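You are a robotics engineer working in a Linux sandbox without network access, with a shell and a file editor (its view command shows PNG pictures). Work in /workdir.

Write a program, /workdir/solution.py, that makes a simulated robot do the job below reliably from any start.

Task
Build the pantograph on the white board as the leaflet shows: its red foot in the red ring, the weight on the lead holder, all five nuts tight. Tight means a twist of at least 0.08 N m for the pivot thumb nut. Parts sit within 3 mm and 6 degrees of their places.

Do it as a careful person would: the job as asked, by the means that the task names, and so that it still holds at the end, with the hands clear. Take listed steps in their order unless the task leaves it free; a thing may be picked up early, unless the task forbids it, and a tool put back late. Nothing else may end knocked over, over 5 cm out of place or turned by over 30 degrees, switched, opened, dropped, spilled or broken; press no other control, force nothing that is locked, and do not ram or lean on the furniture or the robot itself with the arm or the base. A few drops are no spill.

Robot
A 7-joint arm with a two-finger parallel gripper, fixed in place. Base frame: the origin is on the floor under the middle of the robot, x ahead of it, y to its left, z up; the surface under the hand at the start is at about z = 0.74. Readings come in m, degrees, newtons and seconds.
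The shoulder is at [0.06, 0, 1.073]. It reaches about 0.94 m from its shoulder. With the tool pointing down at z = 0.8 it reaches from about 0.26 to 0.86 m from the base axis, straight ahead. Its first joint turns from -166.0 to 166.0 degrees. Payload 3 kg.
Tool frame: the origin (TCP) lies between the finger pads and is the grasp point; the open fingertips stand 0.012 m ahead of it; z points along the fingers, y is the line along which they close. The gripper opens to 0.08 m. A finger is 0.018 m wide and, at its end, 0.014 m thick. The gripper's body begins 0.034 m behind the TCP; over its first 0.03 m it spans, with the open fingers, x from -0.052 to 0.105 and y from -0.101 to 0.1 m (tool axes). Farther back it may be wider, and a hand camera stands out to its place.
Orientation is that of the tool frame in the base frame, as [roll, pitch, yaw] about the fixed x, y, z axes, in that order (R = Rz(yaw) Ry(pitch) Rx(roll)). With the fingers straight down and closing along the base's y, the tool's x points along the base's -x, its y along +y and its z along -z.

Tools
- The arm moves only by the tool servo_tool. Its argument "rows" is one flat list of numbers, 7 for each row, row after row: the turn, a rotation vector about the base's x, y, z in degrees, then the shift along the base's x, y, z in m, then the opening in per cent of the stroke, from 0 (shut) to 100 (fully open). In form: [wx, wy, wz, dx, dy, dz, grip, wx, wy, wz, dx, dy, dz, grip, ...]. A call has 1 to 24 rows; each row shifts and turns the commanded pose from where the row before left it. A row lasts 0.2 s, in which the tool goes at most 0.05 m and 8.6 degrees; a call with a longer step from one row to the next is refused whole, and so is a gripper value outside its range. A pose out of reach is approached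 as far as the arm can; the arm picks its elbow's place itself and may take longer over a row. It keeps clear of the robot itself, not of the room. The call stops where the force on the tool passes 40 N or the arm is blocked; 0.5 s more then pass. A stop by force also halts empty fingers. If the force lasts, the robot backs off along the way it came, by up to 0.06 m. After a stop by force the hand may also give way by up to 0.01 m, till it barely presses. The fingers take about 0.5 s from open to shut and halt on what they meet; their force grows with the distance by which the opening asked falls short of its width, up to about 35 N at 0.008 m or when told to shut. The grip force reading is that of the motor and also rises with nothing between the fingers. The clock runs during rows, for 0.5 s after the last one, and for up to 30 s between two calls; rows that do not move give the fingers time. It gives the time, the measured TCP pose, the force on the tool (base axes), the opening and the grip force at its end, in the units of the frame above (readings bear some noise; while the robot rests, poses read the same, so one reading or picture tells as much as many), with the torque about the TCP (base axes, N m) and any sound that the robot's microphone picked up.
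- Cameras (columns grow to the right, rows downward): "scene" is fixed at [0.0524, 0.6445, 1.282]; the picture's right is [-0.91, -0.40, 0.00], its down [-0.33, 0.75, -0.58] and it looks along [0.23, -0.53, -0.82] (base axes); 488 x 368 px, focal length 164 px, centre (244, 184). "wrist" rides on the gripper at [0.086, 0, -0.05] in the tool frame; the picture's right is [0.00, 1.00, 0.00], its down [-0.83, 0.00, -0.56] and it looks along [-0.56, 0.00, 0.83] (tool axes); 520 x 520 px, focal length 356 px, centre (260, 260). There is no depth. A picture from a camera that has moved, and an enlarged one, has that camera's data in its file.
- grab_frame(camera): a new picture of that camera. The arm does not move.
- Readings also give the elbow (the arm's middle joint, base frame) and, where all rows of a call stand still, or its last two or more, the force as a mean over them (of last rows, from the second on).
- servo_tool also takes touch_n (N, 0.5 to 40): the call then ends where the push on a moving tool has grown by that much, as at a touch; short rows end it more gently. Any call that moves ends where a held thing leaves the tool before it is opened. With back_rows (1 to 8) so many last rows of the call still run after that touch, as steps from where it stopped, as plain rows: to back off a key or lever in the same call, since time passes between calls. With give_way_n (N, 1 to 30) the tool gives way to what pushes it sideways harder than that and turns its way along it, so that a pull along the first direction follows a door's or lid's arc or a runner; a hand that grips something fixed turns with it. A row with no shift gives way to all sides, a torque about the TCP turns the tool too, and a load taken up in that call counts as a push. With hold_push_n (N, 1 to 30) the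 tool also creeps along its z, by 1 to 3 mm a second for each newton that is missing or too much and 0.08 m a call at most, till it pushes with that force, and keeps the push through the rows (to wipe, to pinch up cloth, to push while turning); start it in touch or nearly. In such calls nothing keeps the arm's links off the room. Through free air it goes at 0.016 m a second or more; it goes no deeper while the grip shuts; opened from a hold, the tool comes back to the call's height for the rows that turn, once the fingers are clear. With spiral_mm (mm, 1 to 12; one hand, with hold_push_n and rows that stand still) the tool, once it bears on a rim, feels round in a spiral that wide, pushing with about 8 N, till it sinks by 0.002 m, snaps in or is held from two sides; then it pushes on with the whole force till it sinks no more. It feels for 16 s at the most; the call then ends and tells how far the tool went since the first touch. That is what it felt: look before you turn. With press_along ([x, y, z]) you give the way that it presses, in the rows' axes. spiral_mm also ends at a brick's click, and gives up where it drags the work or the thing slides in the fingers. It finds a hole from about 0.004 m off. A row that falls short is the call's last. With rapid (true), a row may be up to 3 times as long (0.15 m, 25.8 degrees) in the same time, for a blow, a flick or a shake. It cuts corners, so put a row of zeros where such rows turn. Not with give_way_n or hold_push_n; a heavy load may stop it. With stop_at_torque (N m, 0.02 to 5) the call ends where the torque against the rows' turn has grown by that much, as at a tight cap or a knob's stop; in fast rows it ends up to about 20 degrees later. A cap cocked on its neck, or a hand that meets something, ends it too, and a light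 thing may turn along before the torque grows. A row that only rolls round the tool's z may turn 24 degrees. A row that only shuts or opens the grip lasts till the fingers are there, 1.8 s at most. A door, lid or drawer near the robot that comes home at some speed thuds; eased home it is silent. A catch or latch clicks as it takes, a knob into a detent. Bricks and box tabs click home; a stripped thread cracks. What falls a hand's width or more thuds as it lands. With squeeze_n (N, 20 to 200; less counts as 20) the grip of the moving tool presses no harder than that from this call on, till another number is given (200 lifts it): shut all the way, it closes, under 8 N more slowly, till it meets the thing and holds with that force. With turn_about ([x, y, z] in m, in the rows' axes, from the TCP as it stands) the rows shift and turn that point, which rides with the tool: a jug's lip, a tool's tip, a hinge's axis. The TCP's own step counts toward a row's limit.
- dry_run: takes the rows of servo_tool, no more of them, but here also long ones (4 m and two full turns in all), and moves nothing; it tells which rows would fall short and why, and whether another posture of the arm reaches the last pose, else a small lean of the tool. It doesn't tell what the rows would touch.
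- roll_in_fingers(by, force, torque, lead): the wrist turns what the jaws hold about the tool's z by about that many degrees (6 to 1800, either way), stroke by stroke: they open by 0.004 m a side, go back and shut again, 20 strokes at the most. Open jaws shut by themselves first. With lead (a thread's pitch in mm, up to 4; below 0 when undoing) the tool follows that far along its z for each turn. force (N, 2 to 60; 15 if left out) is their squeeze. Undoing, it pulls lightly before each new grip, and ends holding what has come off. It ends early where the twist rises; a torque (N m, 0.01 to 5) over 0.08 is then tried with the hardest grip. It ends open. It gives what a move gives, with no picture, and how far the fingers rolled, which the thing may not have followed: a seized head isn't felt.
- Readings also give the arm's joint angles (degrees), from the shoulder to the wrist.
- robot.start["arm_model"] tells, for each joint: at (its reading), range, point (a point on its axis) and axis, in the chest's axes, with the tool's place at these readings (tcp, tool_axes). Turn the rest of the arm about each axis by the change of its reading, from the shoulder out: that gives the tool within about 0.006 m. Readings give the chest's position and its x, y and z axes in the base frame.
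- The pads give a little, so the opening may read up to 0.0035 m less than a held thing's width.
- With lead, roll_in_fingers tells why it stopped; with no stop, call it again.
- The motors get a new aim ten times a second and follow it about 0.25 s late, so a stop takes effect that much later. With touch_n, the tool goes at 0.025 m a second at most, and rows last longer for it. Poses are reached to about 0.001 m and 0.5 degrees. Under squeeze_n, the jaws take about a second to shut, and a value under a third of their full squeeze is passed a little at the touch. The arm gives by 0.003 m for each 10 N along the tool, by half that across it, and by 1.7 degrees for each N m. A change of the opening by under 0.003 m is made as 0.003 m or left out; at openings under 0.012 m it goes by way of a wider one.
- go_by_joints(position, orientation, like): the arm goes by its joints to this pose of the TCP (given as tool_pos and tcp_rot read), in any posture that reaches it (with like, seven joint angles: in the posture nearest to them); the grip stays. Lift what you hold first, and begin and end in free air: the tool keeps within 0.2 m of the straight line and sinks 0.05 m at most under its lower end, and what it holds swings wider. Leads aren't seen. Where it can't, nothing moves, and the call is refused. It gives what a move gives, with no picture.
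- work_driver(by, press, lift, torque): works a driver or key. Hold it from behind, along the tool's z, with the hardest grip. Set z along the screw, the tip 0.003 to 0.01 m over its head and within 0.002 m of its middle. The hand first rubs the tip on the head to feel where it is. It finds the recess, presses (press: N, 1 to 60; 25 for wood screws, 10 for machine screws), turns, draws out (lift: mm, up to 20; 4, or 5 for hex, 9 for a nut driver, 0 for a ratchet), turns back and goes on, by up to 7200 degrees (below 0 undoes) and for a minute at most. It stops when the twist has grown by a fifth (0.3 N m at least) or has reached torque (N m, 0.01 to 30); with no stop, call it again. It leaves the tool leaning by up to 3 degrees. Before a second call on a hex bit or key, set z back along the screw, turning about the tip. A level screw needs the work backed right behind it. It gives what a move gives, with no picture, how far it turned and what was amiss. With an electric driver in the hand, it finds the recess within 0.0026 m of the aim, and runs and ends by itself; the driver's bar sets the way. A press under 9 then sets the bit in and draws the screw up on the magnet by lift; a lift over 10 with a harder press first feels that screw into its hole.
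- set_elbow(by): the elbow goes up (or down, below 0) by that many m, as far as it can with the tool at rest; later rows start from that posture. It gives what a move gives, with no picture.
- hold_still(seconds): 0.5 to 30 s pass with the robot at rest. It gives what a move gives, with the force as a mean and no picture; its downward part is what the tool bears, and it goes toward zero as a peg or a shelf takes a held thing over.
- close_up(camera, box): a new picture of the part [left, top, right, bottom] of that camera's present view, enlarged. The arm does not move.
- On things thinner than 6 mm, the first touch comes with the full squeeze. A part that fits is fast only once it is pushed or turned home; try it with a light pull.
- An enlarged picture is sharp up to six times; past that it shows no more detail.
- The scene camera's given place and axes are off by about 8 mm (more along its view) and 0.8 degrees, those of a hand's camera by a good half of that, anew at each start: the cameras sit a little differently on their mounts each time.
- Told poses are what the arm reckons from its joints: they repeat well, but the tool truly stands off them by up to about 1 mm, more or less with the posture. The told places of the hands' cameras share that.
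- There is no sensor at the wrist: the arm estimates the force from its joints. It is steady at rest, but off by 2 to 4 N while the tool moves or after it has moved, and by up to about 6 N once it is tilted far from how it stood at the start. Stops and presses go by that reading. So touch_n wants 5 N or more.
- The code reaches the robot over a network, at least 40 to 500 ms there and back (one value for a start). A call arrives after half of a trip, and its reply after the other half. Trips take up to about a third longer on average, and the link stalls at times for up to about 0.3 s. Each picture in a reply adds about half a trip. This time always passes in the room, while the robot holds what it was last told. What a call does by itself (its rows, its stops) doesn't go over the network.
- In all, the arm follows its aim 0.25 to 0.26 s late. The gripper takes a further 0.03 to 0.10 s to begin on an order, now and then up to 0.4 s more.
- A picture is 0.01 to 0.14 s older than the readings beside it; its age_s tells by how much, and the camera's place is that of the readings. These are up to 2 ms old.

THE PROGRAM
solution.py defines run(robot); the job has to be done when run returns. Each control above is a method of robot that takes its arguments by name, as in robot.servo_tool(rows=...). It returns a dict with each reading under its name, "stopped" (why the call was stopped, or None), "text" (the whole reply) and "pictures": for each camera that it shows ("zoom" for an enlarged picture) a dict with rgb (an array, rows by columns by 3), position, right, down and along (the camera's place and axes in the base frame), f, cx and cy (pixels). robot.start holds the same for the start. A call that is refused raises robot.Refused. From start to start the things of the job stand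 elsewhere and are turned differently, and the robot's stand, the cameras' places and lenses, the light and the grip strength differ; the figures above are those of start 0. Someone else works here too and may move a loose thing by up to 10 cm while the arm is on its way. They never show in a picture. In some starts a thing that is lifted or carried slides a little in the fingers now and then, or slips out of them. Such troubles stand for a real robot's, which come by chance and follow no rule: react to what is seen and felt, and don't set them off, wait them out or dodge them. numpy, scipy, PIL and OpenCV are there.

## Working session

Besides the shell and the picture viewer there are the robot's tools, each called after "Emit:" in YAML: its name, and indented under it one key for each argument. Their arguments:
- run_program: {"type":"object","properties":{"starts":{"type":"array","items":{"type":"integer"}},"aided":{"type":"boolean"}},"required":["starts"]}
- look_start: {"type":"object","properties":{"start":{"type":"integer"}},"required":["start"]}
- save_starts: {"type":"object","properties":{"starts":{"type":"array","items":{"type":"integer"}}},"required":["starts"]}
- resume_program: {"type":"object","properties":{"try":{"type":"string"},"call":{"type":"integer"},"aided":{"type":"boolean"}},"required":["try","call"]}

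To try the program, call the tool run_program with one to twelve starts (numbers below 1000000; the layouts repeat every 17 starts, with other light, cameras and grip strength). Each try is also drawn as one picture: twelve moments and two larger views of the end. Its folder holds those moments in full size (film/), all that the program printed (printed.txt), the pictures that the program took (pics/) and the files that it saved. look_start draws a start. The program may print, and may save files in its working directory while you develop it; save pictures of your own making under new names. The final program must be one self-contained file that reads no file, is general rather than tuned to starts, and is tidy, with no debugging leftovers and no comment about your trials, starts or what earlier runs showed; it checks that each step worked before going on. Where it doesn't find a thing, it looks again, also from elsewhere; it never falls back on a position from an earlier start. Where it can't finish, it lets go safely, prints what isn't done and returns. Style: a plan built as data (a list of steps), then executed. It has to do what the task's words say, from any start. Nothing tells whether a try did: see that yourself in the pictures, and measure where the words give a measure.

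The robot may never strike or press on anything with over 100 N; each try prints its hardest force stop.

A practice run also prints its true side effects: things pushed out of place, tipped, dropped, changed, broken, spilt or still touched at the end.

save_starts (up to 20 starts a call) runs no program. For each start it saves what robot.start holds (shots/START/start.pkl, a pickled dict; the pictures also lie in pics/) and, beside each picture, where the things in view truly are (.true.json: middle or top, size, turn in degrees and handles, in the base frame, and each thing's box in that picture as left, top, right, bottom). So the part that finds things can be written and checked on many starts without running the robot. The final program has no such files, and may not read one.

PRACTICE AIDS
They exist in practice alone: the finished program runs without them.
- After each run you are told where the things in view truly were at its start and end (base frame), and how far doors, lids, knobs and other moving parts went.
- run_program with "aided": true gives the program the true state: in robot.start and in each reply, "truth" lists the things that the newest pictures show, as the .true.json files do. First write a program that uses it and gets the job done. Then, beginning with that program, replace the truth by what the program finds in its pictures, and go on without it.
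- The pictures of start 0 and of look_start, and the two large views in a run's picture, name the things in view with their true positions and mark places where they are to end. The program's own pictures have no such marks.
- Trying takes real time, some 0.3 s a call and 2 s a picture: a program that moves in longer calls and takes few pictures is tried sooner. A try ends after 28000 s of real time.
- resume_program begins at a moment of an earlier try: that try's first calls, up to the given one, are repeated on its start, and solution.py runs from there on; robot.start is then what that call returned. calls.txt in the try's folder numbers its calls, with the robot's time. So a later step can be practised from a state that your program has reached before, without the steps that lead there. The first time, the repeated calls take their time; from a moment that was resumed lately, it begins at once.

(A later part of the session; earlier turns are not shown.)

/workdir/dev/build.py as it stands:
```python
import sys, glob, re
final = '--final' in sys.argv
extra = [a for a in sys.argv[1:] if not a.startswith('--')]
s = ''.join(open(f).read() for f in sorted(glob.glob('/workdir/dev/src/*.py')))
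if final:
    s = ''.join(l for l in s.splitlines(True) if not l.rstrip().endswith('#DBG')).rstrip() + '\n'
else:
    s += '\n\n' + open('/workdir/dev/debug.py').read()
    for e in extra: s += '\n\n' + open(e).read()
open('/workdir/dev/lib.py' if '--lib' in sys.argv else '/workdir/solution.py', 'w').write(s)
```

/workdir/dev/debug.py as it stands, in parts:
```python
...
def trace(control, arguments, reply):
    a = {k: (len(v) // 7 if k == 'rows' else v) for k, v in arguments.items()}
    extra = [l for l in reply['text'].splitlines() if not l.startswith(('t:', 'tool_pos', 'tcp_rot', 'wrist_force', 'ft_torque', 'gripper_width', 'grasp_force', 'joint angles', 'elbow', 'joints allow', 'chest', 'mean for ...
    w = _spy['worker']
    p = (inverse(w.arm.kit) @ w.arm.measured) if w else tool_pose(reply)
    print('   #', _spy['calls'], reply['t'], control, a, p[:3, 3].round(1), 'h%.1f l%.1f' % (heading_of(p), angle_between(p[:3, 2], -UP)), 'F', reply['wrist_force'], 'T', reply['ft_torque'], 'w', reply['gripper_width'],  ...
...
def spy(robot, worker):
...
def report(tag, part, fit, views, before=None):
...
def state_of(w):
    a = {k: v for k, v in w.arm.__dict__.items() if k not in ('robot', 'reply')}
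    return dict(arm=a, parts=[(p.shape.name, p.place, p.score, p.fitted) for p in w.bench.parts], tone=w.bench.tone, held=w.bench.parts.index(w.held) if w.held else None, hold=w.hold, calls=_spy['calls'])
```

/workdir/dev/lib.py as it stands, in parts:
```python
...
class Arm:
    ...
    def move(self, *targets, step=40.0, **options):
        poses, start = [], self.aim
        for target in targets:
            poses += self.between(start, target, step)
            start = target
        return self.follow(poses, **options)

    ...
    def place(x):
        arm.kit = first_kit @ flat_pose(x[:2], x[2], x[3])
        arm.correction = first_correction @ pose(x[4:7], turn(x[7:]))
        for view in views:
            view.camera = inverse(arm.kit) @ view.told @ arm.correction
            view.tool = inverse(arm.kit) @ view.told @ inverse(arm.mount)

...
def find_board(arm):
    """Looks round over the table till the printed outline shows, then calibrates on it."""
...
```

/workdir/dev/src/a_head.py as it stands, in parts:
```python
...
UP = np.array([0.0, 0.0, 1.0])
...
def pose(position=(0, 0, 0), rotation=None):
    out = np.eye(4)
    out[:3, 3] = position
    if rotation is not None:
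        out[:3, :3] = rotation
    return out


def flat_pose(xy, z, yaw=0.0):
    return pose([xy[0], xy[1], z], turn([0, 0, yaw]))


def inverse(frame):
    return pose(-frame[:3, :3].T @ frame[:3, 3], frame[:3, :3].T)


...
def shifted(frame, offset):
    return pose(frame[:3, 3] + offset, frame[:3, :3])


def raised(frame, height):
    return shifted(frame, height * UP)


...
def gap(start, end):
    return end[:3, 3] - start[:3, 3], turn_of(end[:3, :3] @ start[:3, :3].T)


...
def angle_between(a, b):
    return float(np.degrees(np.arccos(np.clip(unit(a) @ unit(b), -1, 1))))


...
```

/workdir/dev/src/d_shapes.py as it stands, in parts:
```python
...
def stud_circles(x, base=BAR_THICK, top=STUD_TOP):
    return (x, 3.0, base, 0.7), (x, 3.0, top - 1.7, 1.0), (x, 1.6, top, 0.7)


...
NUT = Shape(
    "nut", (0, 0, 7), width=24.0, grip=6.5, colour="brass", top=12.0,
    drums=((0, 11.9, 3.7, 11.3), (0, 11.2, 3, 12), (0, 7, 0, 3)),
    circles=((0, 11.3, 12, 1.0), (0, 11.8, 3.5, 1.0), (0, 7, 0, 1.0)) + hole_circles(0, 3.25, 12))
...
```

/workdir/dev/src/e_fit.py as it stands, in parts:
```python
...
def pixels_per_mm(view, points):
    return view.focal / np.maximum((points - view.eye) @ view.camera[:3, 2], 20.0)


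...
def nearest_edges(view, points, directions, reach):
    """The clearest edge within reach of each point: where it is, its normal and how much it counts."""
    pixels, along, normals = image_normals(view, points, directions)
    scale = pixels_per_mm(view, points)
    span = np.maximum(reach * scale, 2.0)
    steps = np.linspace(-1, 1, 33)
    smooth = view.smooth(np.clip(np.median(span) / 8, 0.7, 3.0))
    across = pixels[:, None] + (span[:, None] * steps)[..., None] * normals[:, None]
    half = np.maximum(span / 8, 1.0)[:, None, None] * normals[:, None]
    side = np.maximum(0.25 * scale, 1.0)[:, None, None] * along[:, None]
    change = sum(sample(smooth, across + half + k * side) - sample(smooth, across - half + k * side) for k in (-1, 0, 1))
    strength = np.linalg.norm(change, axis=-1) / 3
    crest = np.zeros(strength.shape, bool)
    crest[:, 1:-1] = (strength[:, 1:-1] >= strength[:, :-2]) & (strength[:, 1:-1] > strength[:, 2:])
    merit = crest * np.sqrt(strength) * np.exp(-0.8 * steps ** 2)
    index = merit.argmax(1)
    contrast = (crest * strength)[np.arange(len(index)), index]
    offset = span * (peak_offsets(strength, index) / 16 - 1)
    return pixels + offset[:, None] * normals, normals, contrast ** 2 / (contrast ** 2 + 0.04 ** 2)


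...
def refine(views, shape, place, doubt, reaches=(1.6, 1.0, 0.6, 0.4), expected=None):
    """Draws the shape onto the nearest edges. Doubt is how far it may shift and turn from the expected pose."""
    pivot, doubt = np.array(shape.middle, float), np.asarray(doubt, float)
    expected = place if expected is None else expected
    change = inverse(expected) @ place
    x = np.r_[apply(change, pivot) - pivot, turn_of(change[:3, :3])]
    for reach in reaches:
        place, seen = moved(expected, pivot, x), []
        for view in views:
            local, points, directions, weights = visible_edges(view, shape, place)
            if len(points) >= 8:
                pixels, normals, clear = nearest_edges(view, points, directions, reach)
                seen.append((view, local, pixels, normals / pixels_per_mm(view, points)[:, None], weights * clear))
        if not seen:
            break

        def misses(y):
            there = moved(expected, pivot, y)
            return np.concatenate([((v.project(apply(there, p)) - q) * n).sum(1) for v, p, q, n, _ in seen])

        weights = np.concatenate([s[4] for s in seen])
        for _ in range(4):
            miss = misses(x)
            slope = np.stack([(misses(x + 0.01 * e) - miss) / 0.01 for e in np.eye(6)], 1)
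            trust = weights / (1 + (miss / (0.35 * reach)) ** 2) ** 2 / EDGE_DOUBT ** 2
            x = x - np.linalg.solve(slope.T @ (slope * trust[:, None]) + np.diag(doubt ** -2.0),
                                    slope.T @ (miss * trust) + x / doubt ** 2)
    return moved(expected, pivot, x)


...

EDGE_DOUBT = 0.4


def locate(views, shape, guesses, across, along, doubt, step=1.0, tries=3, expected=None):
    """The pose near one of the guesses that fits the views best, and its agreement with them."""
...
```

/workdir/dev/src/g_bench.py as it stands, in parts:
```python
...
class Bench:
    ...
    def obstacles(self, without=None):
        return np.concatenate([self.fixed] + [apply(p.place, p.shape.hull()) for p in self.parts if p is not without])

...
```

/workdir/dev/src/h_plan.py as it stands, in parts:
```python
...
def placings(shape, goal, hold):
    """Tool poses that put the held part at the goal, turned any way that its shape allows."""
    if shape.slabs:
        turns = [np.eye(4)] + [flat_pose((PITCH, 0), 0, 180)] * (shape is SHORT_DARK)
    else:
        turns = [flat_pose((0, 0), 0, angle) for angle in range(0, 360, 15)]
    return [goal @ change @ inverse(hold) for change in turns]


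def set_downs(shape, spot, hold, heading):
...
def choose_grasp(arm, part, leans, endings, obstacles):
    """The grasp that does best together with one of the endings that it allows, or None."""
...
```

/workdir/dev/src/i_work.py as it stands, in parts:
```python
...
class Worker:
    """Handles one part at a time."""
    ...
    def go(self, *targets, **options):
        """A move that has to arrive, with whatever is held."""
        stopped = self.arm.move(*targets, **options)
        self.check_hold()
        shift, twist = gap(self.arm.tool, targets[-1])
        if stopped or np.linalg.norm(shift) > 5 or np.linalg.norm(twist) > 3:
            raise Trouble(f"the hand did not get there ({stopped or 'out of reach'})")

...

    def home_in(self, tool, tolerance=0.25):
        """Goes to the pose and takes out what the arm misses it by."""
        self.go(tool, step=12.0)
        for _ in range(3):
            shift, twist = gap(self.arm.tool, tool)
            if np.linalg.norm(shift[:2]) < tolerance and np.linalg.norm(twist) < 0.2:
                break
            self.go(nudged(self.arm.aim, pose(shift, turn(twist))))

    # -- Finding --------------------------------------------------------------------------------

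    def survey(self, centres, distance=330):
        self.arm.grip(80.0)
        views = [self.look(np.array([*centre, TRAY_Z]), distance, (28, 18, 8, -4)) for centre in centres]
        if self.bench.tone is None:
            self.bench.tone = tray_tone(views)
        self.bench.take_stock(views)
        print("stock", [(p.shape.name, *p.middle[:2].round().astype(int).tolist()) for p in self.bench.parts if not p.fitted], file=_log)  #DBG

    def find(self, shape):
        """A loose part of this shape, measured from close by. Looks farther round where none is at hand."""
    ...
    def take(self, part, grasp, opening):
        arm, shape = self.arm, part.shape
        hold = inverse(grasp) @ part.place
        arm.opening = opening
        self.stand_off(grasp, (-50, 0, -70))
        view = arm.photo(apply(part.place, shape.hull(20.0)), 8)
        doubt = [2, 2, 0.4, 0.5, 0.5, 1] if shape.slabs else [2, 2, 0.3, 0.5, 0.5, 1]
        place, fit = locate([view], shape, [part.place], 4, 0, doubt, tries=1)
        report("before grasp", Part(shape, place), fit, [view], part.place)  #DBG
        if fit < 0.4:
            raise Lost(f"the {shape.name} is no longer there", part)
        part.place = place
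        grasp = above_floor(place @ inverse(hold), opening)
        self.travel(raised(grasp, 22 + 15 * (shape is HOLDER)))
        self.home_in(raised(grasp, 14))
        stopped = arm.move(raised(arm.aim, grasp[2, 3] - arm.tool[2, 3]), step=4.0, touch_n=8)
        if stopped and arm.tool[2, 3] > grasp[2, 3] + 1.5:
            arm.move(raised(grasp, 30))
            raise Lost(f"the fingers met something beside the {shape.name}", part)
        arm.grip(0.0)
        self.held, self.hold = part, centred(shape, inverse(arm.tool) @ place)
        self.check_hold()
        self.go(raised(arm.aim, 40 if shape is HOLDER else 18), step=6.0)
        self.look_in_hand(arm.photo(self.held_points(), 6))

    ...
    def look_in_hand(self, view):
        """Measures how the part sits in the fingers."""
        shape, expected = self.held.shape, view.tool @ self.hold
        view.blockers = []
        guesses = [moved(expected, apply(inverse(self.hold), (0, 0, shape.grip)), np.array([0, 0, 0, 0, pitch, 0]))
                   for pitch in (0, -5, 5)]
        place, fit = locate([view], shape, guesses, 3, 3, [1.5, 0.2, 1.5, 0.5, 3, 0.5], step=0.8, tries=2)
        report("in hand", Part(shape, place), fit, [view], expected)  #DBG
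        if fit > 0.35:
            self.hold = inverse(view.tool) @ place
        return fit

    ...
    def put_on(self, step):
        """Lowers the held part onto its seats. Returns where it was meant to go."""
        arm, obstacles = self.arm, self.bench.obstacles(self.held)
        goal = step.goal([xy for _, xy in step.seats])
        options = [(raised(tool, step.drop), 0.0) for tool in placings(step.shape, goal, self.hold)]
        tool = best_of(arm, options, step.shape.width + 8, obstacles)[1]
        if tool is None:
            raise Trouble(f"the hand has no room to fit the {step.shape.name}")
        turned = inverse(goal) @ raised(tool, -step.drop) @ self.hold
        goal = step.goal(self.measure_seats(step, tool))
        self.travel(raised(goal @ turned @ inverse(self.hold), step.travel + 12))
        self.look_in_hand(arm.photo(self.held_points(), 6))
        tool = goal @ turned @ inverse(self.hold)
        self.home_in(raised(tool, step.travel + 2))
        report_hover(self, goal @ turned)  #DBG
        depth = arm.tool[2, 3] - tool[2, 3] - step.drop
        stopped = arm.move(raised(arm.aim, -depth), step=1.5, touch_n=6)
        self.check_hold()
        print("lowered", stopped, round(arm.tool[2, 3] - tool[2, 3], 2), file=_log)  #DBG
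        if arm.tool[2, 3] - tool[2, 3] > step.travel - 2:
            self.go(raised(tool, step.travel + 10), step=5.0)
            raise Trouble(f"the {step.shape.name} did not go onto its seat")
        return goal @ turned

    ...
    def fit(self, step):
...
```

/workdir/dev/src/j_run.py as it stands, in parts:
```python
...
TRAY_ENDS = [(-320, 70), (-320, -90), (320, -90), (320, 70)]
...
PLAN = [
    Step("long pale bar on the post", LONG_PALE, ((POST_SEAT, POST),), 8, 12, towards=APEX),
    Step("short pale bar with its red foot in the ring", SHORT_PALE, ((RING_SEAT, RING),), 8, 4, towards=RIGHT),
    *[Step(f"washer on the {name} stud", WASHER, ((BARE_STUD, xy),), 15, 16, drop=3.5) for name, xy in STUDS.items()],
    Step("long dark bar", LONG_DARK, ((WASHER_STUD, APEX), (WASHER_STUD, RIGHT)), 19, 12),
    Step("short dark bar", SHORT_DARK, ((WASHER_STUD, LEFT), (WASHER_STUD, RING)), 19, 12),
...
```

```bash
cd /workdir && ls runs/012_start34 | head -50; sed -n '/STEP/,$p' runs/012_start34/trace.txt | cut -c1-260
```

```text
calls.txt
film
film.png
o001.jpg
o002.jpg
o003.jpg
o004.jpg
o005.jpg
o006.jpg
o007.jpg
o008.jpg
o009.jpg
o010.jpg
o011.jpg
o012.jpg
o013.jpg
o014.jpg
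o015.jpg
o016.jpg
o017.jpg
pics
printed.txt
r001.pkl
r002.pkl
r003.pkl
r004.pkl
r005.pkl
r006.pkl
r007.pkl
r008.pkl
r009.pkl
r010.pkl
r011.pkl
r012.pkl
r013.pkl
r014.pkl
r015.pkl
r016.pkl
r017.pkl
solution.py
state.pkl
trace.txt
STEP long pale bar on the post
   # 31 56.1 servo_tool {'rows': 1} [337.4  58.1 231.3] h-21.3 l28.0 F [0.1, 0.4, 0.4] T [0.08, -0.07, 0.19] w 0.08 0.0 q7 56.6 
   # 32 60.5 servo_tool {'rows': 19} [-220.8   12.2  212.6] h30.5 l29.6 F [0.5, 0.5, 0.8] T [-0.01, -0.22, -0.01] w 0.08 0.1 q7 55.3 
   # 34 65.7 servo_tool {'rows': 15} [-225.8  -40.5  152.5] h-244.2 l0.1 F [0.1, -0.2, 0.3] T [0.09, -0.08, 0.12] w 0.08 0.1 q7 -2.7 
001 inspect long pale bar fit 0.75 at [-250.3 -119.8   -3.4] yaw 90.02 tilt 0.3 ERR [-0.5 -0.9 -2.8] yaw -0.08 tilt 0
   # 36 67.7 servo_tool {'rows': 4} [-250.3    9.3   73.3] h89.6 l0.3 F [0.7, -0.7, -0.4] T [0.02, -0.07, 0.17] w 0.0348 0.1 q7 19.3 
002 before grasp long pale bar fit 0.78 at [-250.6 -118.7   -3. ] yaw 89.97 tilt 0.1 d [1.07 0.19 0.72] [ 0.15 -0.18 -0.04] ERR [-0.6  0.1 -2.1] yaw -0.12 tilt 0
   # 38 69.2 servo_tool {'rows': 3} [-250.4  -40.1   25.5] h-269.9 l0.2 F [-0.1, -0.8, 0.8] T [0.11, -0.13, 0.16] w 0.0348 0.1 q7 20.4 
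   # 39 70.0 servo_tool {'rows': 1} [-250.   -40.8   17.5] h90.0 l0.2 F [-0.4, -0.6, 0.6] T [0.13, -0.22, 0.14] w 0.0348 0.1 q7 20.2 
   # 40 70.7 servo_tool {'rows': 1} [-250.5  -40.3   17.7] h-269.9 l0.5 F [-0.3, -0.4, 0.7] T [0.11, -0.22, 0.09] w 0.0348 0.0 q7 19.4 
   # 41 71.5 servo_tool {'rows': 1} [-250.7  -40.6   17.8] h90.0 l0.2 F [-0.9, -0.5, 0.7] T [0.14, -0.28, 0.1] w 0.0348 0.0 q7 20.3 
   # 42 72.2 servo_tool {'rows': 1} [-250.9  -40.6   18. ] h-269.9 l0.2 F [-0.8, -0.5, 0.6] T [0.14, -0.26, 0.09] w 0.0348 0.1 q7 20.3 
   # 43 73.6 servo_tool {'rows': 4, 'touch_n': 8} [-250.3  -41.1    4.8] h90.0 l0.2 F [-0.8, -0.6, 0.3] T [-0.02, -0.18, 0.11] w 0.0348 0.1 q7 20.0 
   # 44 74.6 servo_tool {'rows': 1} [-250.2  -41.1    4.9] h90.0 l0.2 F [-0.7, -0.8, 0.3] T [-0.03, -0.16, 0.11] w 0.0213 22.5 q7 20.0 
   # 45 75.7 servo_tool {'rows': 3} [-250.7  -40.9   22.4] h-269.9 l0.2 F [-0.4, -0.9, -0.8] T [0.1, -0.09, 0.08] w 0.0213 23.2 q7 20.5 
003 in hand long pale bar fit 0.83 at [-250.6 -120.2   15.5] yaw 89.78 tilt 0.8 d [-1.89  0.26 -1.17] [ 0.03  0.64 -0.09] ERR [ 0.5 -0.6 -2.1] yaw -0.31 tilt 0
   # 47 78.6 servo_tool {'rows': 10} [-128.1    6.2   62. ] h50.2 l0.7 F [0.8, 0.1, -0.1] T [-0.06, 0.01, 0.04] w 0.0213 23.1 q7 41.8 
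   # 49 79.8 servo_tool {'rows': 3} [-79.2 -35.7  62.1] h49.7 l0.7 F [-0.4, 0.3, -1.2] T [-0.07, -0.12, 0.12] w 0.0213 22.7 q7 38.3 
004 seat post fit 0.88 at [-155.   -74.8    0. ] yaw -0.00 tilt 0.0 d [-0.02  0.23  0.02] [-0.01  0.02  0.  ]
   # 51 81.2 servo_tool {'rows': 2} [-103.5  -14.5   40.8] h49.8 l0.6 F [0.1, -0.4, -1.3] T [-0.03, -0.26, 0.12] w 0.0213 22.9 q7 39.5 
005 in hand long pale bar fit 0.89 at [-155.1  -75.    32. ] yaw 49.77 tilt 0.2 d [0.02 0.17 0.22] [ 0.04 -0.25  0.09] ERR [-0.2 -0.4 -1.6] yaw -0.32 tilt 1
   # 53 82.2 servo_tool {'rows': 1} [-103.4  -14.5   31.1] h49.8 l0.6 F [0.3, 0.2, -1.0] T [-0.09, -0.07, 0.12] w 0.0213 22.9 q7 38.9 
   # 54 83.0 servo_tool {'rows': 1} [-103.4  -14.4   30.8] h49.7 l0.6 F [0.2, 0.2, -1.0] T [-0.09, -0.08, 0.12] w 0.0213 23.1 q7 38.9 
   # 55 83.7 servo_tool {'rows': 1} [-103.5  -14.4   30.4] h49.8 l0.6 F [0.3, 0.0, -1.1] T [-0.08, 0.01, 0.15] w 0.0213 22.5 q7 39.5 
   # 56 84.5 servo_tool {'rows': 1} [-102.9  -14.3   30.4] h49.7 l0.2 F [0.0, 0.0, -1.0] T [-0.08, 0.05, 0.18] w 0.0213 23.1 q7 38.4 
hover miss [ 0.29 -0.11 14.36] [ 0.25  0.45 -0.06]
   # 57 86.8 servo_tool {'rows': 9, 'touch_n': 6} [-103.1  -14.3   17. ] h49.7 l0.2 F [0.3, -1.3, -0.6] T [0.1, -0.05, 0.1] w 0.0213 23.2 q7 37.8 
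lowered None 0.33
   # 58 87.8 servo_tool {'rows': 1} [-103.2  -14.3   17.1] h49.8 l0.2 F [0.3, -1.3, -0.3] T [0.09, -0.07, 0.11] w 0.0302 0.1 q7 37.8 
   # 59 89.4 servo_tool {'rows': 5} [-102.9  -14.4   62.6] h49.7 l0.2 F [0.0, -0.7, -0.6] T [0.12, -0.2, 0.02] w 0.0302 0.0 q7 39.4 
006 seated long pale bar fit 0.73 at [-155.7  -74.     8.5] yaw 49.60 tilt 0.3 d [0.17 0.75 0.4 ] [ 0.25  0.05 -0.13] ERR [-0.5 -1.  -0.6] yaw -0.49 tilt 0
STEP short pale bar with its red foot in the ring
   # 61 90.5 servo_tool {'rows': 1} [-103.3  -14.5   62.5] h49.8 l0.1 F [0.0, -0.8, -0.4] T [0.13, -0.2, 0.01] w 0.0795 0.1 q7 39.4 
   # 62 92.9 servo_tool {'rows': 9} [-329.8  -71.8  155.3] h83.6 l29.6 F [0.9, -0.9, 0.3] T [0.07, -0.27, -0.05] w 0.0795 0.1 q7 27.4 
   # 64 97.5 servo_tool {'rows': 16} [-318.2 -102.6  115. ] h-186.4 l0.1 F [0.3, -0.5, -0.3] T [-0.03, -0.05, 0.1] w 0.0795 0.1 q7 -45.7 
007 inspect short pale bar fit 0.67 at [-330.6  -46.8   -3.4] yaw -97.71 tilt 0.8 ERR [ 0.2 -1.1 -1.6] yaw 0.19 tilt 0
   # 66 101.3 servo_tool {'rows': 12} [-329.6  -38.2   72.2] h81.9 l0.6 F [0.1, -0.2, 0.8] T [0.0, -0.16, 0.09] w 0.0353 0.0 q7 34.9 
008 before grasp short pale bar fit 0.73 at [-330.5  -45.7   -3.2] yaw -98.09 tilt 0.8 d [-1.05 -0.45  0.24] [-0.14 -0.01 -0.37] ERR [-0.1  0.  -1.4] yaw -0.18 tilt 0
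   # 68 102.7 servo_tool {'rows': 3} [-336.3  -86.6   25.9] h81.7 l0.6 F [0.7, 0.3, 0.0] T [0.01, -0.14, 0.07] w 0.0353 0.0 q7 37.3 
   # 69 103.5 servo_tool {'rows': 1} [-336.1  -87.3   17.3] h81.8 l0.8 F [0.6, 0.1, 0.1] T [0.03, -0.14, 0.05] w 0.0353 0.1 q7 37.1 
   # 70 104.2 servo_tool {'rows': 1} [-336.6  -86.6   18.5] h81.8 l0.8 F [0.5, 0.1, 0.2] T [0.02, -0.13, -0.02] w 0.0353 0.1 q7 37.2 
   # 71 105.0 servo_tool {'rows': 1} [-336.7  -88.1   17.4] h82.3 l0.8 F [0.7, -0.1, 0.2] T [0.13, -0.09, -0.01] w 0.0353 0.0 q7 36.8 
   # 72 105.7 servo_tool {'rows': 1} [-335.9  -87.3   17.4] h81.8 l0.8 F [0.5, -0.4, 0.1] T [0.12, -0.11, -0.03] w 0.0353 0.1 q7 37.1 
   # 73 107.1 servo_tool {'rows': 4, 'touch_n': 8} [-336.2  -87.3    4.3] h81.8 l0.8 F [1.0, -0.5, 0.3] T [0.03, -0.02, 0.08] w 0.0353 0.1 q7 36.9 
   # 74 108.1 servo_tool {'rows': 1} [-336.3  -87.3    4.3] h81.8 l0.8 F [1.0, -0.5, 0.2] T [0.03, -0.01, 0.08] w 0.0213 23.2 q7 36.9 
   # 75 109.2 servo_tool {'rows': 3} [-335.8  -86.8   22.3] h81.8 l0.8 F [0.3, -0.5, 0.3] T [0.09, -0.07, 0.0] w 0.0213 22.8 q7 37.4 
009 in hand short pale bar fit 0.65 at [-329.8  -46.5   14.3] yaw -98.53 tilt 0.7 d [ 1.18 -0.47 -0.74] [ 0.02  0.04 -0.2 ] ERR [ 0.1 -0.7 -2. ] yaw -0.62 tilt 0
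   # 77 114.9 servo_tool {'rows': 24} [ 21.1 -80.7  57.8] h-141.7 l0.3 F [0.7, -0.4, -0.7] T [-0.01, 0.01, 0.11] w 0.0213 22.8 q7 -123.5 
   # 78 115.9 servo_tool {'rows': 2} [ 50.7 -63.9  61.8] h-130.3 l0.1 F [0.1, 0.0, -1.0] T [-0.03, -0.06, 0.1] w 0.0213 23.0 q7 -137.8 
   # 80 117.2 servo_tool {'rows': 3} [  1.  -22.8  61. ] h-130.0 l0.2 F [-0.1, -0.4, 0.0] T [0.09, -0.08, 0.07] w 0.0213 23.3 q7 -131.2 
010 seat ring fit 0.93 at [  0.5 -74.7   0.2] yaw 0.00 tilt 0.0 d [0.54 0.31 0.25] [0.02 0.02 0.  ]
   # 82 118.6 servo_tool {'rows': 2} [ 26.4 -44.   31.8] h-129.9 l0.1 F [1.0, -0.7, -1.5] T [0.01, 0.11, 0.12] w 0.0213 23.3 q7 -132.4 
011 in hand short pale bar fit 0.72 at [  0.1 -75.1  25.6] yaw 50.03 tilt 0.3 d [-0.05 -0.11  0.7 ] [-0.23  0.13  0.11] ERR [ 0.7 -0.3 -1.5] yaw -0.06 tilt 1
   # 84 119.7 servo_tool {'rows': 1} [ 26.2 -42.7  21.5] h-129.9 l0.2 F [1.4, -0.7, -0.7] T [0.14, 0.07, 0.16] w 0.0213 22.8 q7 -132.1 
   # 85 120.4 servo_tool {'rows': 1} [ 27.1 -44.1  21.2] h-130.5 l0.6 F [0.9, -1.0, -0.7] T [0.16, -0.09, 0.14] w 0.0213 23.2 q7 -131.1 
   # 86 121.2 servo_tool {'rows': 1} [ 26.  -43.3  20.8] h-129.9 l0.2 F [0.7, -0.5, -0.5] T [0.19, -0.14, 0.16] w 0.0213 22.8 q7 -132.1 
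   # 87 122.0 servo_tool {'rows': 1} [ 26.6 -42.5  20.9] h-129.9 l0.2 F [0.6, -0.4, -0.7] T [0.16, -0.12, 0.17] w 0.0213 23.5 q7 -132.1 
hover miss [0.48 0.13 6.03] [-0.02  0.13  0.16]
   # 88 123.3 servo_tool {'rows': 4, 'touch_n': 6} [ 26.4 -42.9  15.2] h-129.9 l0.2 F [1.0, 0.0, -0.7] T [0.03, -0.03, 0.18] w 0.0213 23.1 q7 -133.1 
lowered None 0.23
   # 89 124.3 servo_tool {'rows': 1} [ 26.4 -42.9  15.2] h-129.9 l0.2 F [1.0, 0.0, -0.4] T [0.02, -0.03, 0.17] w 0.0302 0.1 q7 -133.1 
   # 90 125.8 servo_tool {'rows': 5} [ 26.6 -43.1  59.9] h-129.9 l0.2 F [0.1, -0.1, -0.6] T [0.08, -0.07, 0.04] w 0.0302 0.0 q7 -134.9 
012 seated short pale bar fit 0.76 at [  0.4 -74.7   9. ] yaw 49.93 tilt 0.3 d [-0.07  0.13  0.77] [-0.1   0.27  0.06] ERR [ 0.4 -0.7 -0.2] yaw -0.16 tilt 0
STEP washer on the left stud
   # 92 127.2 servo_tool {'rows': 1} [ 27.1 -43.1  59.6] h-129.9 l0.3 F [0.1, -0.1, -0.6] T [0.09, -0.08, 0.04] w 0.0796 0.0 q7 -134.9 
   # 93 130.8 servo_tool {'rows': 15} [-395.8  -84.5   90.5] h-96.5 l30.0 F [-0.7, -0.2, -1.2] T [0.24, -0.06, 0.31] w 0.0796 0.1 q7 -75.5 
   # 95 134.9 servo_tool {'rows': 16} [-392.5  -38.8   72.2] h-186.6 l0.0 F [1.0, 0.5, -0.9] T [-0.06, 0.0, 0.16] w 0.0796 0.0 q7 -40.4 
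013 inspect washer fit 0.77 at [-384.2  -45.5   -2. ] yaw -0.00 tilt 0.0 ERR [ 0.6 -0.4 -0.5] tilt 0
   # 97 138.6 servo_tool {'rows': 3} [-428.4  -19.7   77.9] h-210.2 l0.2 F [-0.3, -0.2, -0.8] T [0.01, -0.15, 0.06] w 0.0321 0.1 q7 -18.9 
014 before grasp washer fit 0.98 at [-384.5  -45.7   -2. ] yaw 0.00 tilt 0.0 d [-0.27 -0.22 -0.05] [-0. -0.  0.] ERR [ 0.4 -0.7 -0.5] tilt 0
   # 99 140.0 servo_tool {'rows': 3} [-384.5  -45.4   30.3] h-210.1 l0.3 F [0.4, -0.3, 0.4] T [-0.01, -0.14, 0.12] w 0.0321 0.1 q7 -20.3 
   # 100 140.9 servo_tool {'rows': 1} [-385.   -45.4   21.6] h-210.1 l0.2 F [0.3, -0.8, 0.4] T [0.07, -0.18, 0.19] w 0.0321 0.0 q7 -20.2 
   # 101 141.7 servo_tool {'rows': 1} [-384.8  -45.7   21.4] h-210.1 l0.2 F [0.2, -0.8, 0.3] T [0.07, -0.19, 0.19] w 0.0321 0.0 q7 -20.2 
   # 102 142.5 servo_tool {'rows': 1} [-383.8  -46.1   21.7] h-209.7 l0.3 F [0.4, -0.6, 0.0] T [0.1, -0.17, 0.17] w 0.0321 0.1 q7 -20.2 
   # 103 143.2 servo_tool {'rows': 1} [-384.9  -44.7   21.4] h-210.0 l0.4 F [1.0, -0.7, -0.6] T [0.02, -0.14, 0.17] w 0.0321 0.1 q7 -20.3 
   # 104 144.6 servo_tool {'rows': 4, 'touch_n': 8} [-384.8  -45.     7.2] h-210.0 l0.4 F [-0.2, 0.0, -0.7] T [-0.05, -0.14, 0.18] w 0.0321 0.0 q7 -20.1 
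   # 105 145.6 servo_tool {'rows': 1} [-384.8  -45.1    7.3] h-210.0 l0.4 F [-0.2, 0.0, -0.7] T [-0.05, -0.14, 0.17] w 0.0175 23.0 q7 -20.2 
   # 106 146.8 servo_tool {'rows': 3} [-384.6  -45.5   25.7] h-210.0 l0.4 F [0.5, 0.0, -1.2] T [-0.02, -0.08, 0.01] w 0.0175 22.5 q7 -20.1 
015 in hand washer fit 0.92 at [-382.   -47.7   18.2] yaw 149.85 tilt 1.8 d [-2.72  0.87  1.89] [ 0.05  1.81 -0.  ] ERR [ 2.8 -2.6  1.7] tilt 1
   # 108 151.4 servo_tool {'rows': 19} [-113.8  -19.1   87.6] h-135.2 l1.5 F [-0.5, 0.1, 0.2] T [0.0, -0.2, 0.19] w 0.0175 22.9 q7 -115.7 
   # 110 152.5 servo_tool {'rows': 2} [-79.6  16.1  64.5] h-135.1 l1.5 F [0.2, 0.3, 1.0] T [0.0, -0.1, 0.1] w 0.0175 23.1 q7 -118.8 
016 seat stud fit 0.66 at [-77.   17.2   0. ] yaw 0.00 tilt 0.0 d [0.45 0.59 0.04] [ 0.03  0.01 -0.  ]
   # 112 153.6 servo_tool {'rows': 1} [-80.3  16.3  61.1] h-135.3 l1.5 F [0.6, 0.9, 0.6] T [0.0, -0.03, 0.13] w 0.0175 22.9 q7 -118.6 
   # 113 154.3 servo_tool {'rows': 1} [-79.6  15.4  50.9] h-134.8 l1.5 F [0.4, 0.9, 0.6] T [-0.06, -0.05, 0.18] w 0.0175 22.7 q7 -118.7 
017 in hand washer fit 0.88 at [-77.5  16.5  43. ] yaw -134.67 tilt 0.7 d [ 0.64  0.07 -0.41] [ 0.03 -0.72  0.  ] ERR [2.  0.3 0.6] tilt 2
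   # 115 155.3 servo_tool {'rows': 1} [-79.5  16.1  41.3] h-135.0 l0.7 F [-0.2, 1.2, -0.3] T [-0.12, -0.16, 0.13] w 0.0174 23.0 q7 -117.1 
hover miss [ 0.08 -0.03 18.36] [-0.    0.1   0.03]
   # 116 156.7 servo_tool {'rows': 10, 'touch_n': 6} [-79.5  16.1  39. ] h-135.1 l0.6 F [-0.5, 1.1, 0.7] T [-0.08, -0.22, 0.11] w 0.0174 23.4 q7 -116.8 stopped in row 4: the force on the tool changed by as much as was asked; the commanded pose now lies on the 
lowered stopped in row 4: the force on the tool changed by as much as was asked; the commanded pose now lies on the row's line, as far along as the tool got 16.06
   # 117 157.7 servo_tool {'rows': 2} [-79.6  16.   49.3] h-135.0 l1.1 F [0.4, 0.8, -0.1] T [-0.09, -0.13, 0.07] w 0.0174 23.1 q7 -117.7 
```

```bash
cd /workdir/runs/012_start34 && python3 -c "
import cv2,numpy as np
r=[np.hstack([cv2.imread('o%03d.jpg'%i) for i in row]) for row in ((3,9,15),(16,17),(4,14))]
cv2.imwrite('/workdir/tmp/a.png',np.vstack(r))"; grep -o 'stopped in row.*' trace.txt
```

```text
stopped in row 14: the force on the tool changed by as much as was asked; the commanded pose now lies on the row's line, as far along as the tool got
stopped in row 4: the force on the tool changed by as much as was asked; the commanded pose now lies on the row's line, as far along as the tool got
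stopped in row 4: the force on the tool changed by as much as was asked; the commanded pose now lies on the row's line, as far along as the tool got 16.06
```

View /workdir/tmp/a.png

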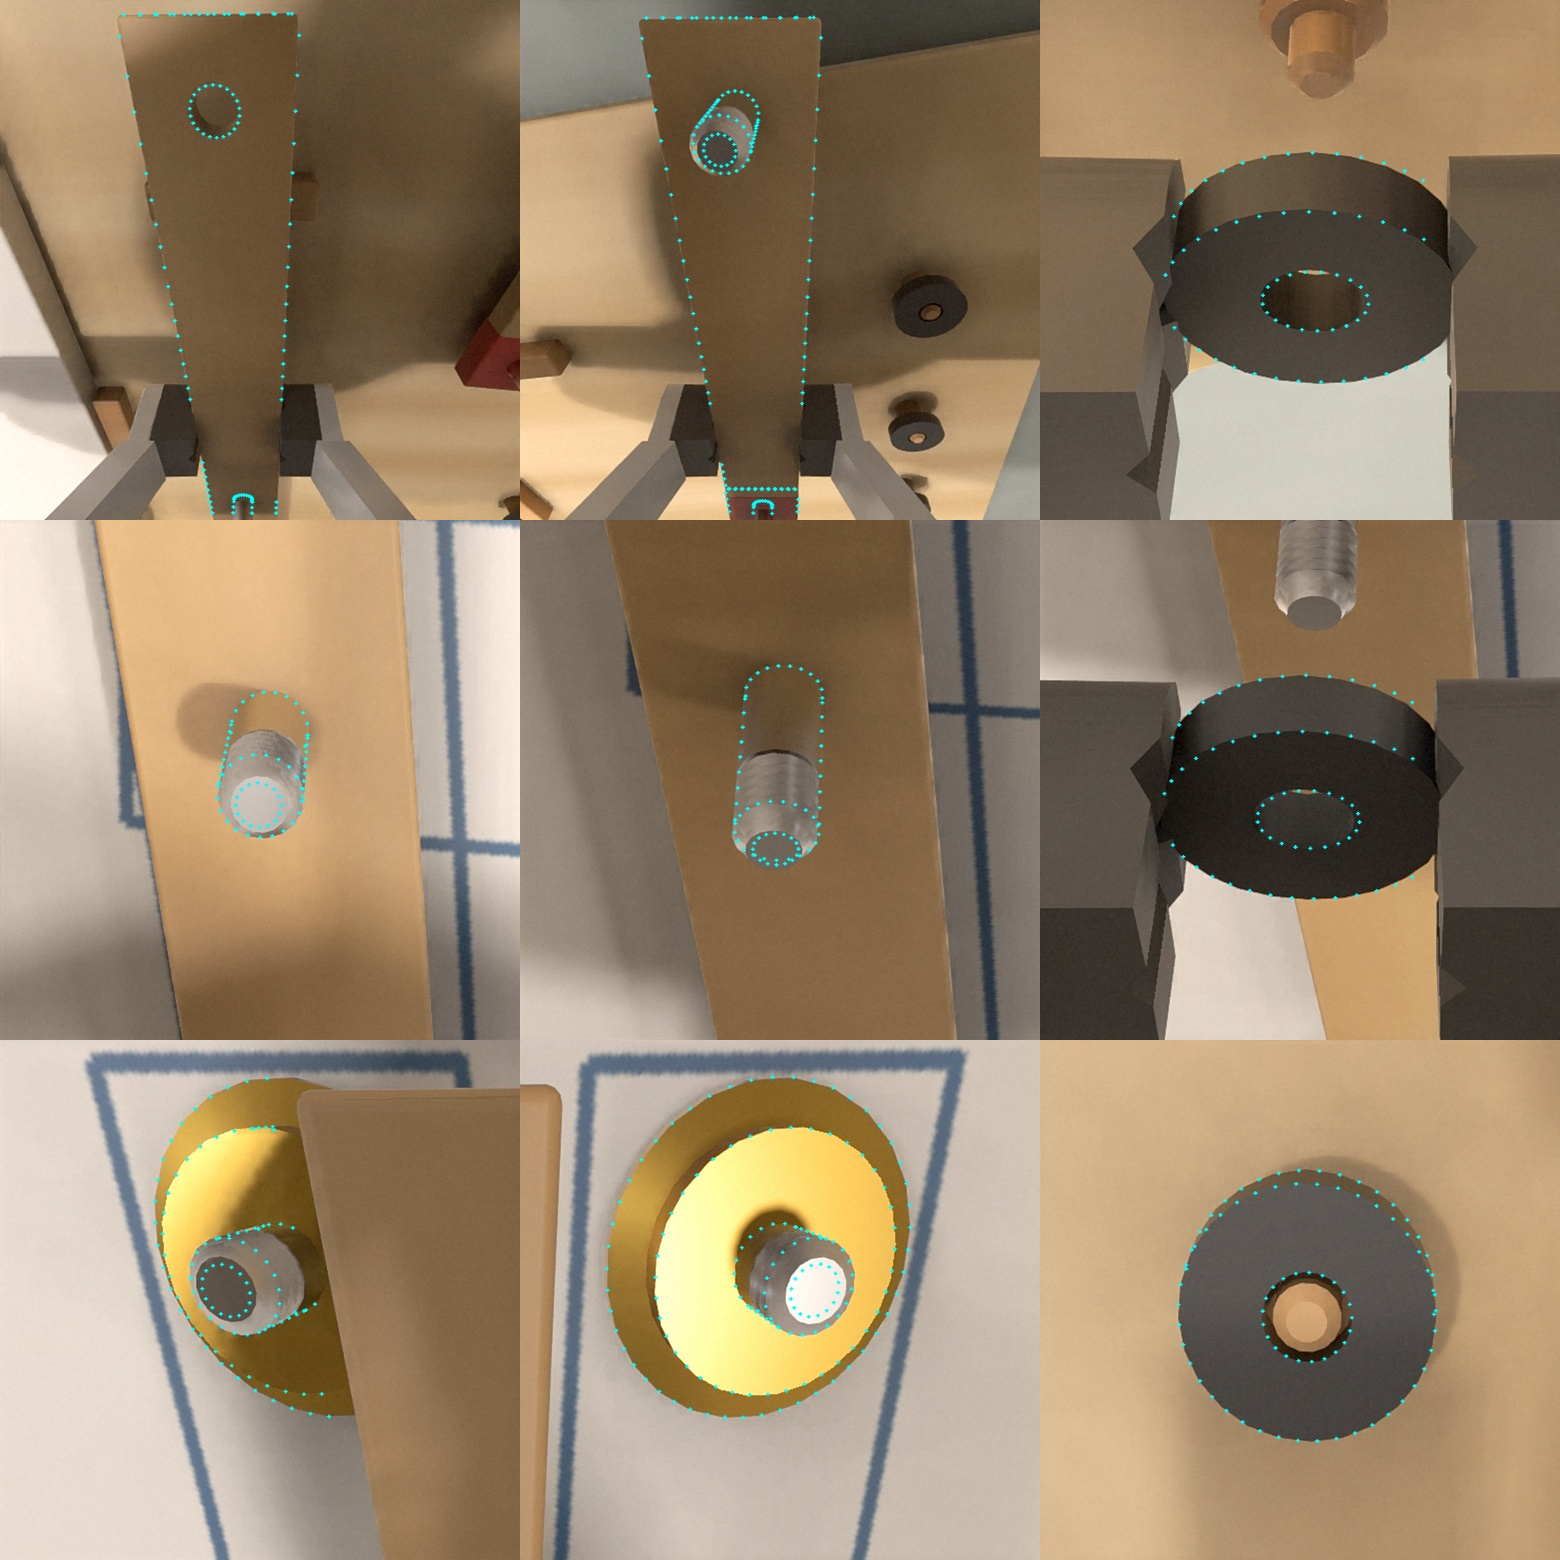

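```bash
cd /workdir
python3 - <<'E'
p='/workdir/dev/src/d_shapes.py'; s=open(p).read()
s=s.replace('''    return (x, 3.0, base, 0.7), (x, 3.0, top - 1.7, 1.0), (x, 1.6, top, 0.7)''','''    return (x, 3.0, max(base, top - 8), 0.7), (x, 3.0, top - 1.5, 1.0), (x, 1.9, top, 1.0)''')
open(p,'w').write(s)
p='/workdir/dev/src/e_fit.py'; s=open(p).read()
s=s.replace('''                seen.append((view, local, pixels, normals / pixels_per_mm(view, points)[:, None], weights * clear))''','''                scale = pixels_per_mm(view, points)
                seen.append((view, local, pixels, normals / scale[:, None], weights * clear / (0.15 ** 2 + scale ** -2)))''')
s=s.replace(' ** 2) ** 2 / EDGE_DOUBT ** 2',' ** 2) ** 2').replace('EDGE_DOUBT = 0.4\n\n\n','')
open(p,'w').write(s)
p='/workdir/dev/src/i_work.py'; s=open(p).read()
a=s.index('    def home_in'); b=s.index('    # -- Finding')
s=s[:a]+'''    def home_in(self, tool):
        """Goes to the pose, and once more if the arm misses it by more than it usually does."""
        for _ in range(3):
            self.go(tool, step=12.0)
            shift, twist = gap(self.arm.tool, tool)
            if np.linalg.norm(shift[:2]) < 0.7 and abs(twist[2]) < 0.35:
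                break

'''+s[b:]
s=s.replace("place, fit = locate([view], shape, guesses, 3, 3, [1.5, 0.2, 1.5, 0.5, 3, 0.5], step=0.8, tries=2)","place, fit = locate([view], shape, guesses, 3, 0, [1.0, 0.5, 0.15, 0.5, 3, 0.5], 0.8, 2, expected)")
s=s.replace("raised(arm.aim, grasp[2, 3] - arm.tool[2, 3]), step=4.0","grasp, step=4.0")
s=s.replace('''        depth = arm.tool[2, 3] - tool[2, 3] - step.drop
        stopped = arm.move(raised(arm.aim, -depth), step=1.5, touch_n=6)
''','''        stopped = arm.move(raised(tool, step.drop), step=1.5, touch_n=6)
''')
s=s.replace('''        tool = goal @ turned @ inverse(self.hold)
        self.home_in''','''        place = tool @ self.hold
        if step.shape.slabs or angle_between(place[:3, 2], UP) > 3:
            tool = goal @ turned @ inverse(self.hold)
        else:
            tool = shifted(tool, goal[:3, 3] - place[:3, 3])
        self.home_in''')
s=s.replace('''        options = [(raised(tool, step.drop), 0.0) for tool in placings(step.shape, goal, self.hold)]
''','''        options = [(raised(tool, step.drop), 0.0) for tool in placings(step.shape, goal, self.hold)]
''')
open(p,'w').write(s)
p='/workdir/dev/src/h_plan.py'; s=open(p).read()
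s=s.replace('''        turns = [flat_pose((0, 0), 0, angle) for angle in range(0, 360, 15)]
''','''        turns = [flat_pose((0, 0), 0, angle) for angle in range(0, 360, 15)]
        if angle_between(hold[:3, 2], -UP) < 3:
            hold = pose(hold[:3, 3], np.diag([-1.0, 1.0, -1.0]))
''')
open(p,'w').write(s)
E
cat > dev/x_try.py <<'E'
def run(robot):
    w = Worker(robot); spy(robot, w)
    find_board(w.arm)
    w.survey(TRAY_ENDS)
    for step in PLAN[:8]:
        print('STEP', step.name, file=_log)
        try:
            w.fit(step)
        except Trouble as e:
            print(step.name, '->', e); break
    else:
        step = PLAN[8]
        part = w.find(NUT)
        goal = step.goal([xy for _, xy in step.seats])
        chosen = choose_grasp(w.arm, part, (0,), lambda hold: [(raised(t, step.drop), 0.0) for t in placings(step.shape, goal, hold)], w.bench.obstacles(part))
        w.take(part, *chosen)
        try: w.put_on(replace(step, travel=5, drop=7))
        except Trouble as e: print(e)
    pickle.dump(state_of(w), open('state.pkl', 'wb'))
from dataclasses import replace
E
python3 - <<'E'
p='/workdir/dev/src/i_work.py'; s=open(p).read()
s=s.replace("if arm.tool[2, 3] - tool[2, 3] > step.travel - 2:","if stopped and arm.tool[2, 3] - tool[2, 3] > step.travel - 2:")
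open(p,'w').write(s)
E
python3 dev/build.py dev/x_try.py
```

```text
(no output)
```

Emit:
run_program:
  starts: [34]
  aided: true

```text
start 34: the program ran to its end; ended at 89 s after 53 calls; force stops 0; side effects: bar low long is still touched; picture: runs/013_start34/film.png
truly, at the start (base frame, m): long pale bar middle [0.262, 0.573, 0.765], turned 45.0 degrees; short pale bar middle [0.124, 0.561, 0.765], turned -143.0 degrees; long dark bar middle [0.616, 0.22, 0.769], turned 45.0 degrees; short dark bar middle [0.619, 0.131, 0.764], turned 45.0 degrees; ring weight middle [0.729, 0.211, 0.755], turned 82.0 degrees; pivot thumb nut middle [0.655, 0.107, 0.755], turned 155.0 degrees; pivot thumb nut middle [0.705, 0.153, 0.755], turned 151.0 degrees; pivot thumb nut middle [0.772, 0.187, 0.755], turned -150.0 degrees; pivot thumb nut middle [0.722, 0.269, 0.755], turned 49.0 degrees; white drawing board middle [0.438, 0.396, 0.764], turned -45.0 degrees; pantograph kit board middle [0.438, 0.396, 0.76], turned -45.0 degrees; pantograph leaflet middle [0.628, 0.609, 0.873], turned -45.0 degrees
truly, at the end (base frame, m): long pale bar middle [0.364, 0.46, 0.784], turned -175.0 degrees; short pale bar middle [0.124, 0.561, 0.765], turned -143.0 degrees; long dark bar middle [0.616, 0.22, 0.769], turned 45.0 degrees; short dark bar middle [0.619, 0.131, 0.764], turned 45.0 degrees; white drawing board middle [0.438, 0.396, 0.764], turned -45.0 degrees; pantograph kit board middle [0.438, 0.396, 0.76], turned -45.0 degrees; pantograph leaflet middle [0.628, 0.609, 0.873], turned -45.0 degrees
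outline None 0.92
calibrated [437.51 395.15 758.9 ] -45.07 [ 89.51   7.25 -51.41] [ 0.28 -0.48  0.16]
touched 0.247 [437.52 395.15 758.12] -45.09 [ 89.94   7.33 -50.31] [ 0.14 -0.5   0.16]
long pale bar on the post -> the long pale bar did not go onto its seat
```

```bash
cd /workdir; d=$(ls -d runs/* | tail -1); grep -v '^   #' $d/trace.txt | cut -c1-200; tail -3 $d/trace.txt
```

```text
stock [('long dark bar', 250, 1), ('long pale bar', -250, 0), ('short dark bar', 315, -59), ('short pale bar', -339, -105), ('lead holder', -315, 110), ('weight', 336, 76), ('washer', -385, 15), ('was
STEP long pale bar on the post
001 inspect long pale bar fit 0.49 at [-250.    92.7   -2.6] yaw -90.00 tilt 0.1 ERR [ -0.1 -28.6  -2. ] yaw -0.09 tilt 0
002 before grasp long pale bar fit 0.55 at [-250.6   95.7   -3. ] yaw -90.08 tilt 0.2 d [-3.06 -0.73 -0.82] [-0.1   0.2  -0.09] ERR [ -0.9 -25.6  -2.8] yaw -0.17 tilt 0
003 in hand long pale bar fit 0.40 at [-251.9   95.2   16.1] yaw -89.95 tilt 0.9 d [-0.26 -0.69  0.03] [0.19 0.55 0.15] ERR [ -0.5 -24.7  -1.9] yaw -0.04 tilt 0
004 seat post fit 0.92 at [-154.2  -75.     0.2] yaw 0.00 tilt 0.1 d [0.77 0.   0.22] [ 0.12  0.08 -0.  ]
005 in hand long pale bar fit 0.26 at [-155.   -74.9   31.8] yaw 49.75 tilt 0.8 d [-0.81 -0.02  0.03] [-0.17 -0.65 -0.22] ERR [21.  22.2 14.1] yaw -0.34 tilt 8
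hover miss [ 0.09 -0.43 15.85] [ 0.08 -0.14  0.06]
lowered stopped in row 3: the force on the tool changed by as much as was asked; the commanded pose now lies on the row's line, as far along as the tool got 15.96
   # 52 88.3 servo_tool {'rows': 10, 'touch_n': 6} [-127.6  -42.6   29.6] h-130.2 l0.8 F [0.1, -0.7, 0.9] T [0.09, -0.18, 0.12] w 0.0213 23.1 q7 -112.4 stopped in row 3: the force on the tool changed by as much as was asked; the commanded pose now lies on the row's line, as far along as the tool got
lowered stopped in row 3: the force on the tool changed by as much as was asked; the commanded pose now lies on the row's line, as far along as the tool got 15.96
   # 53 89.2 servo_tool {'rows': 2} [-128.   -42.4   35.4] h-130.2 l0.7 F [0.1, -0.3, -1.8] T [0.03, -0.16, 0.04] w 0.0213 23.1 q7 -112.7 
```

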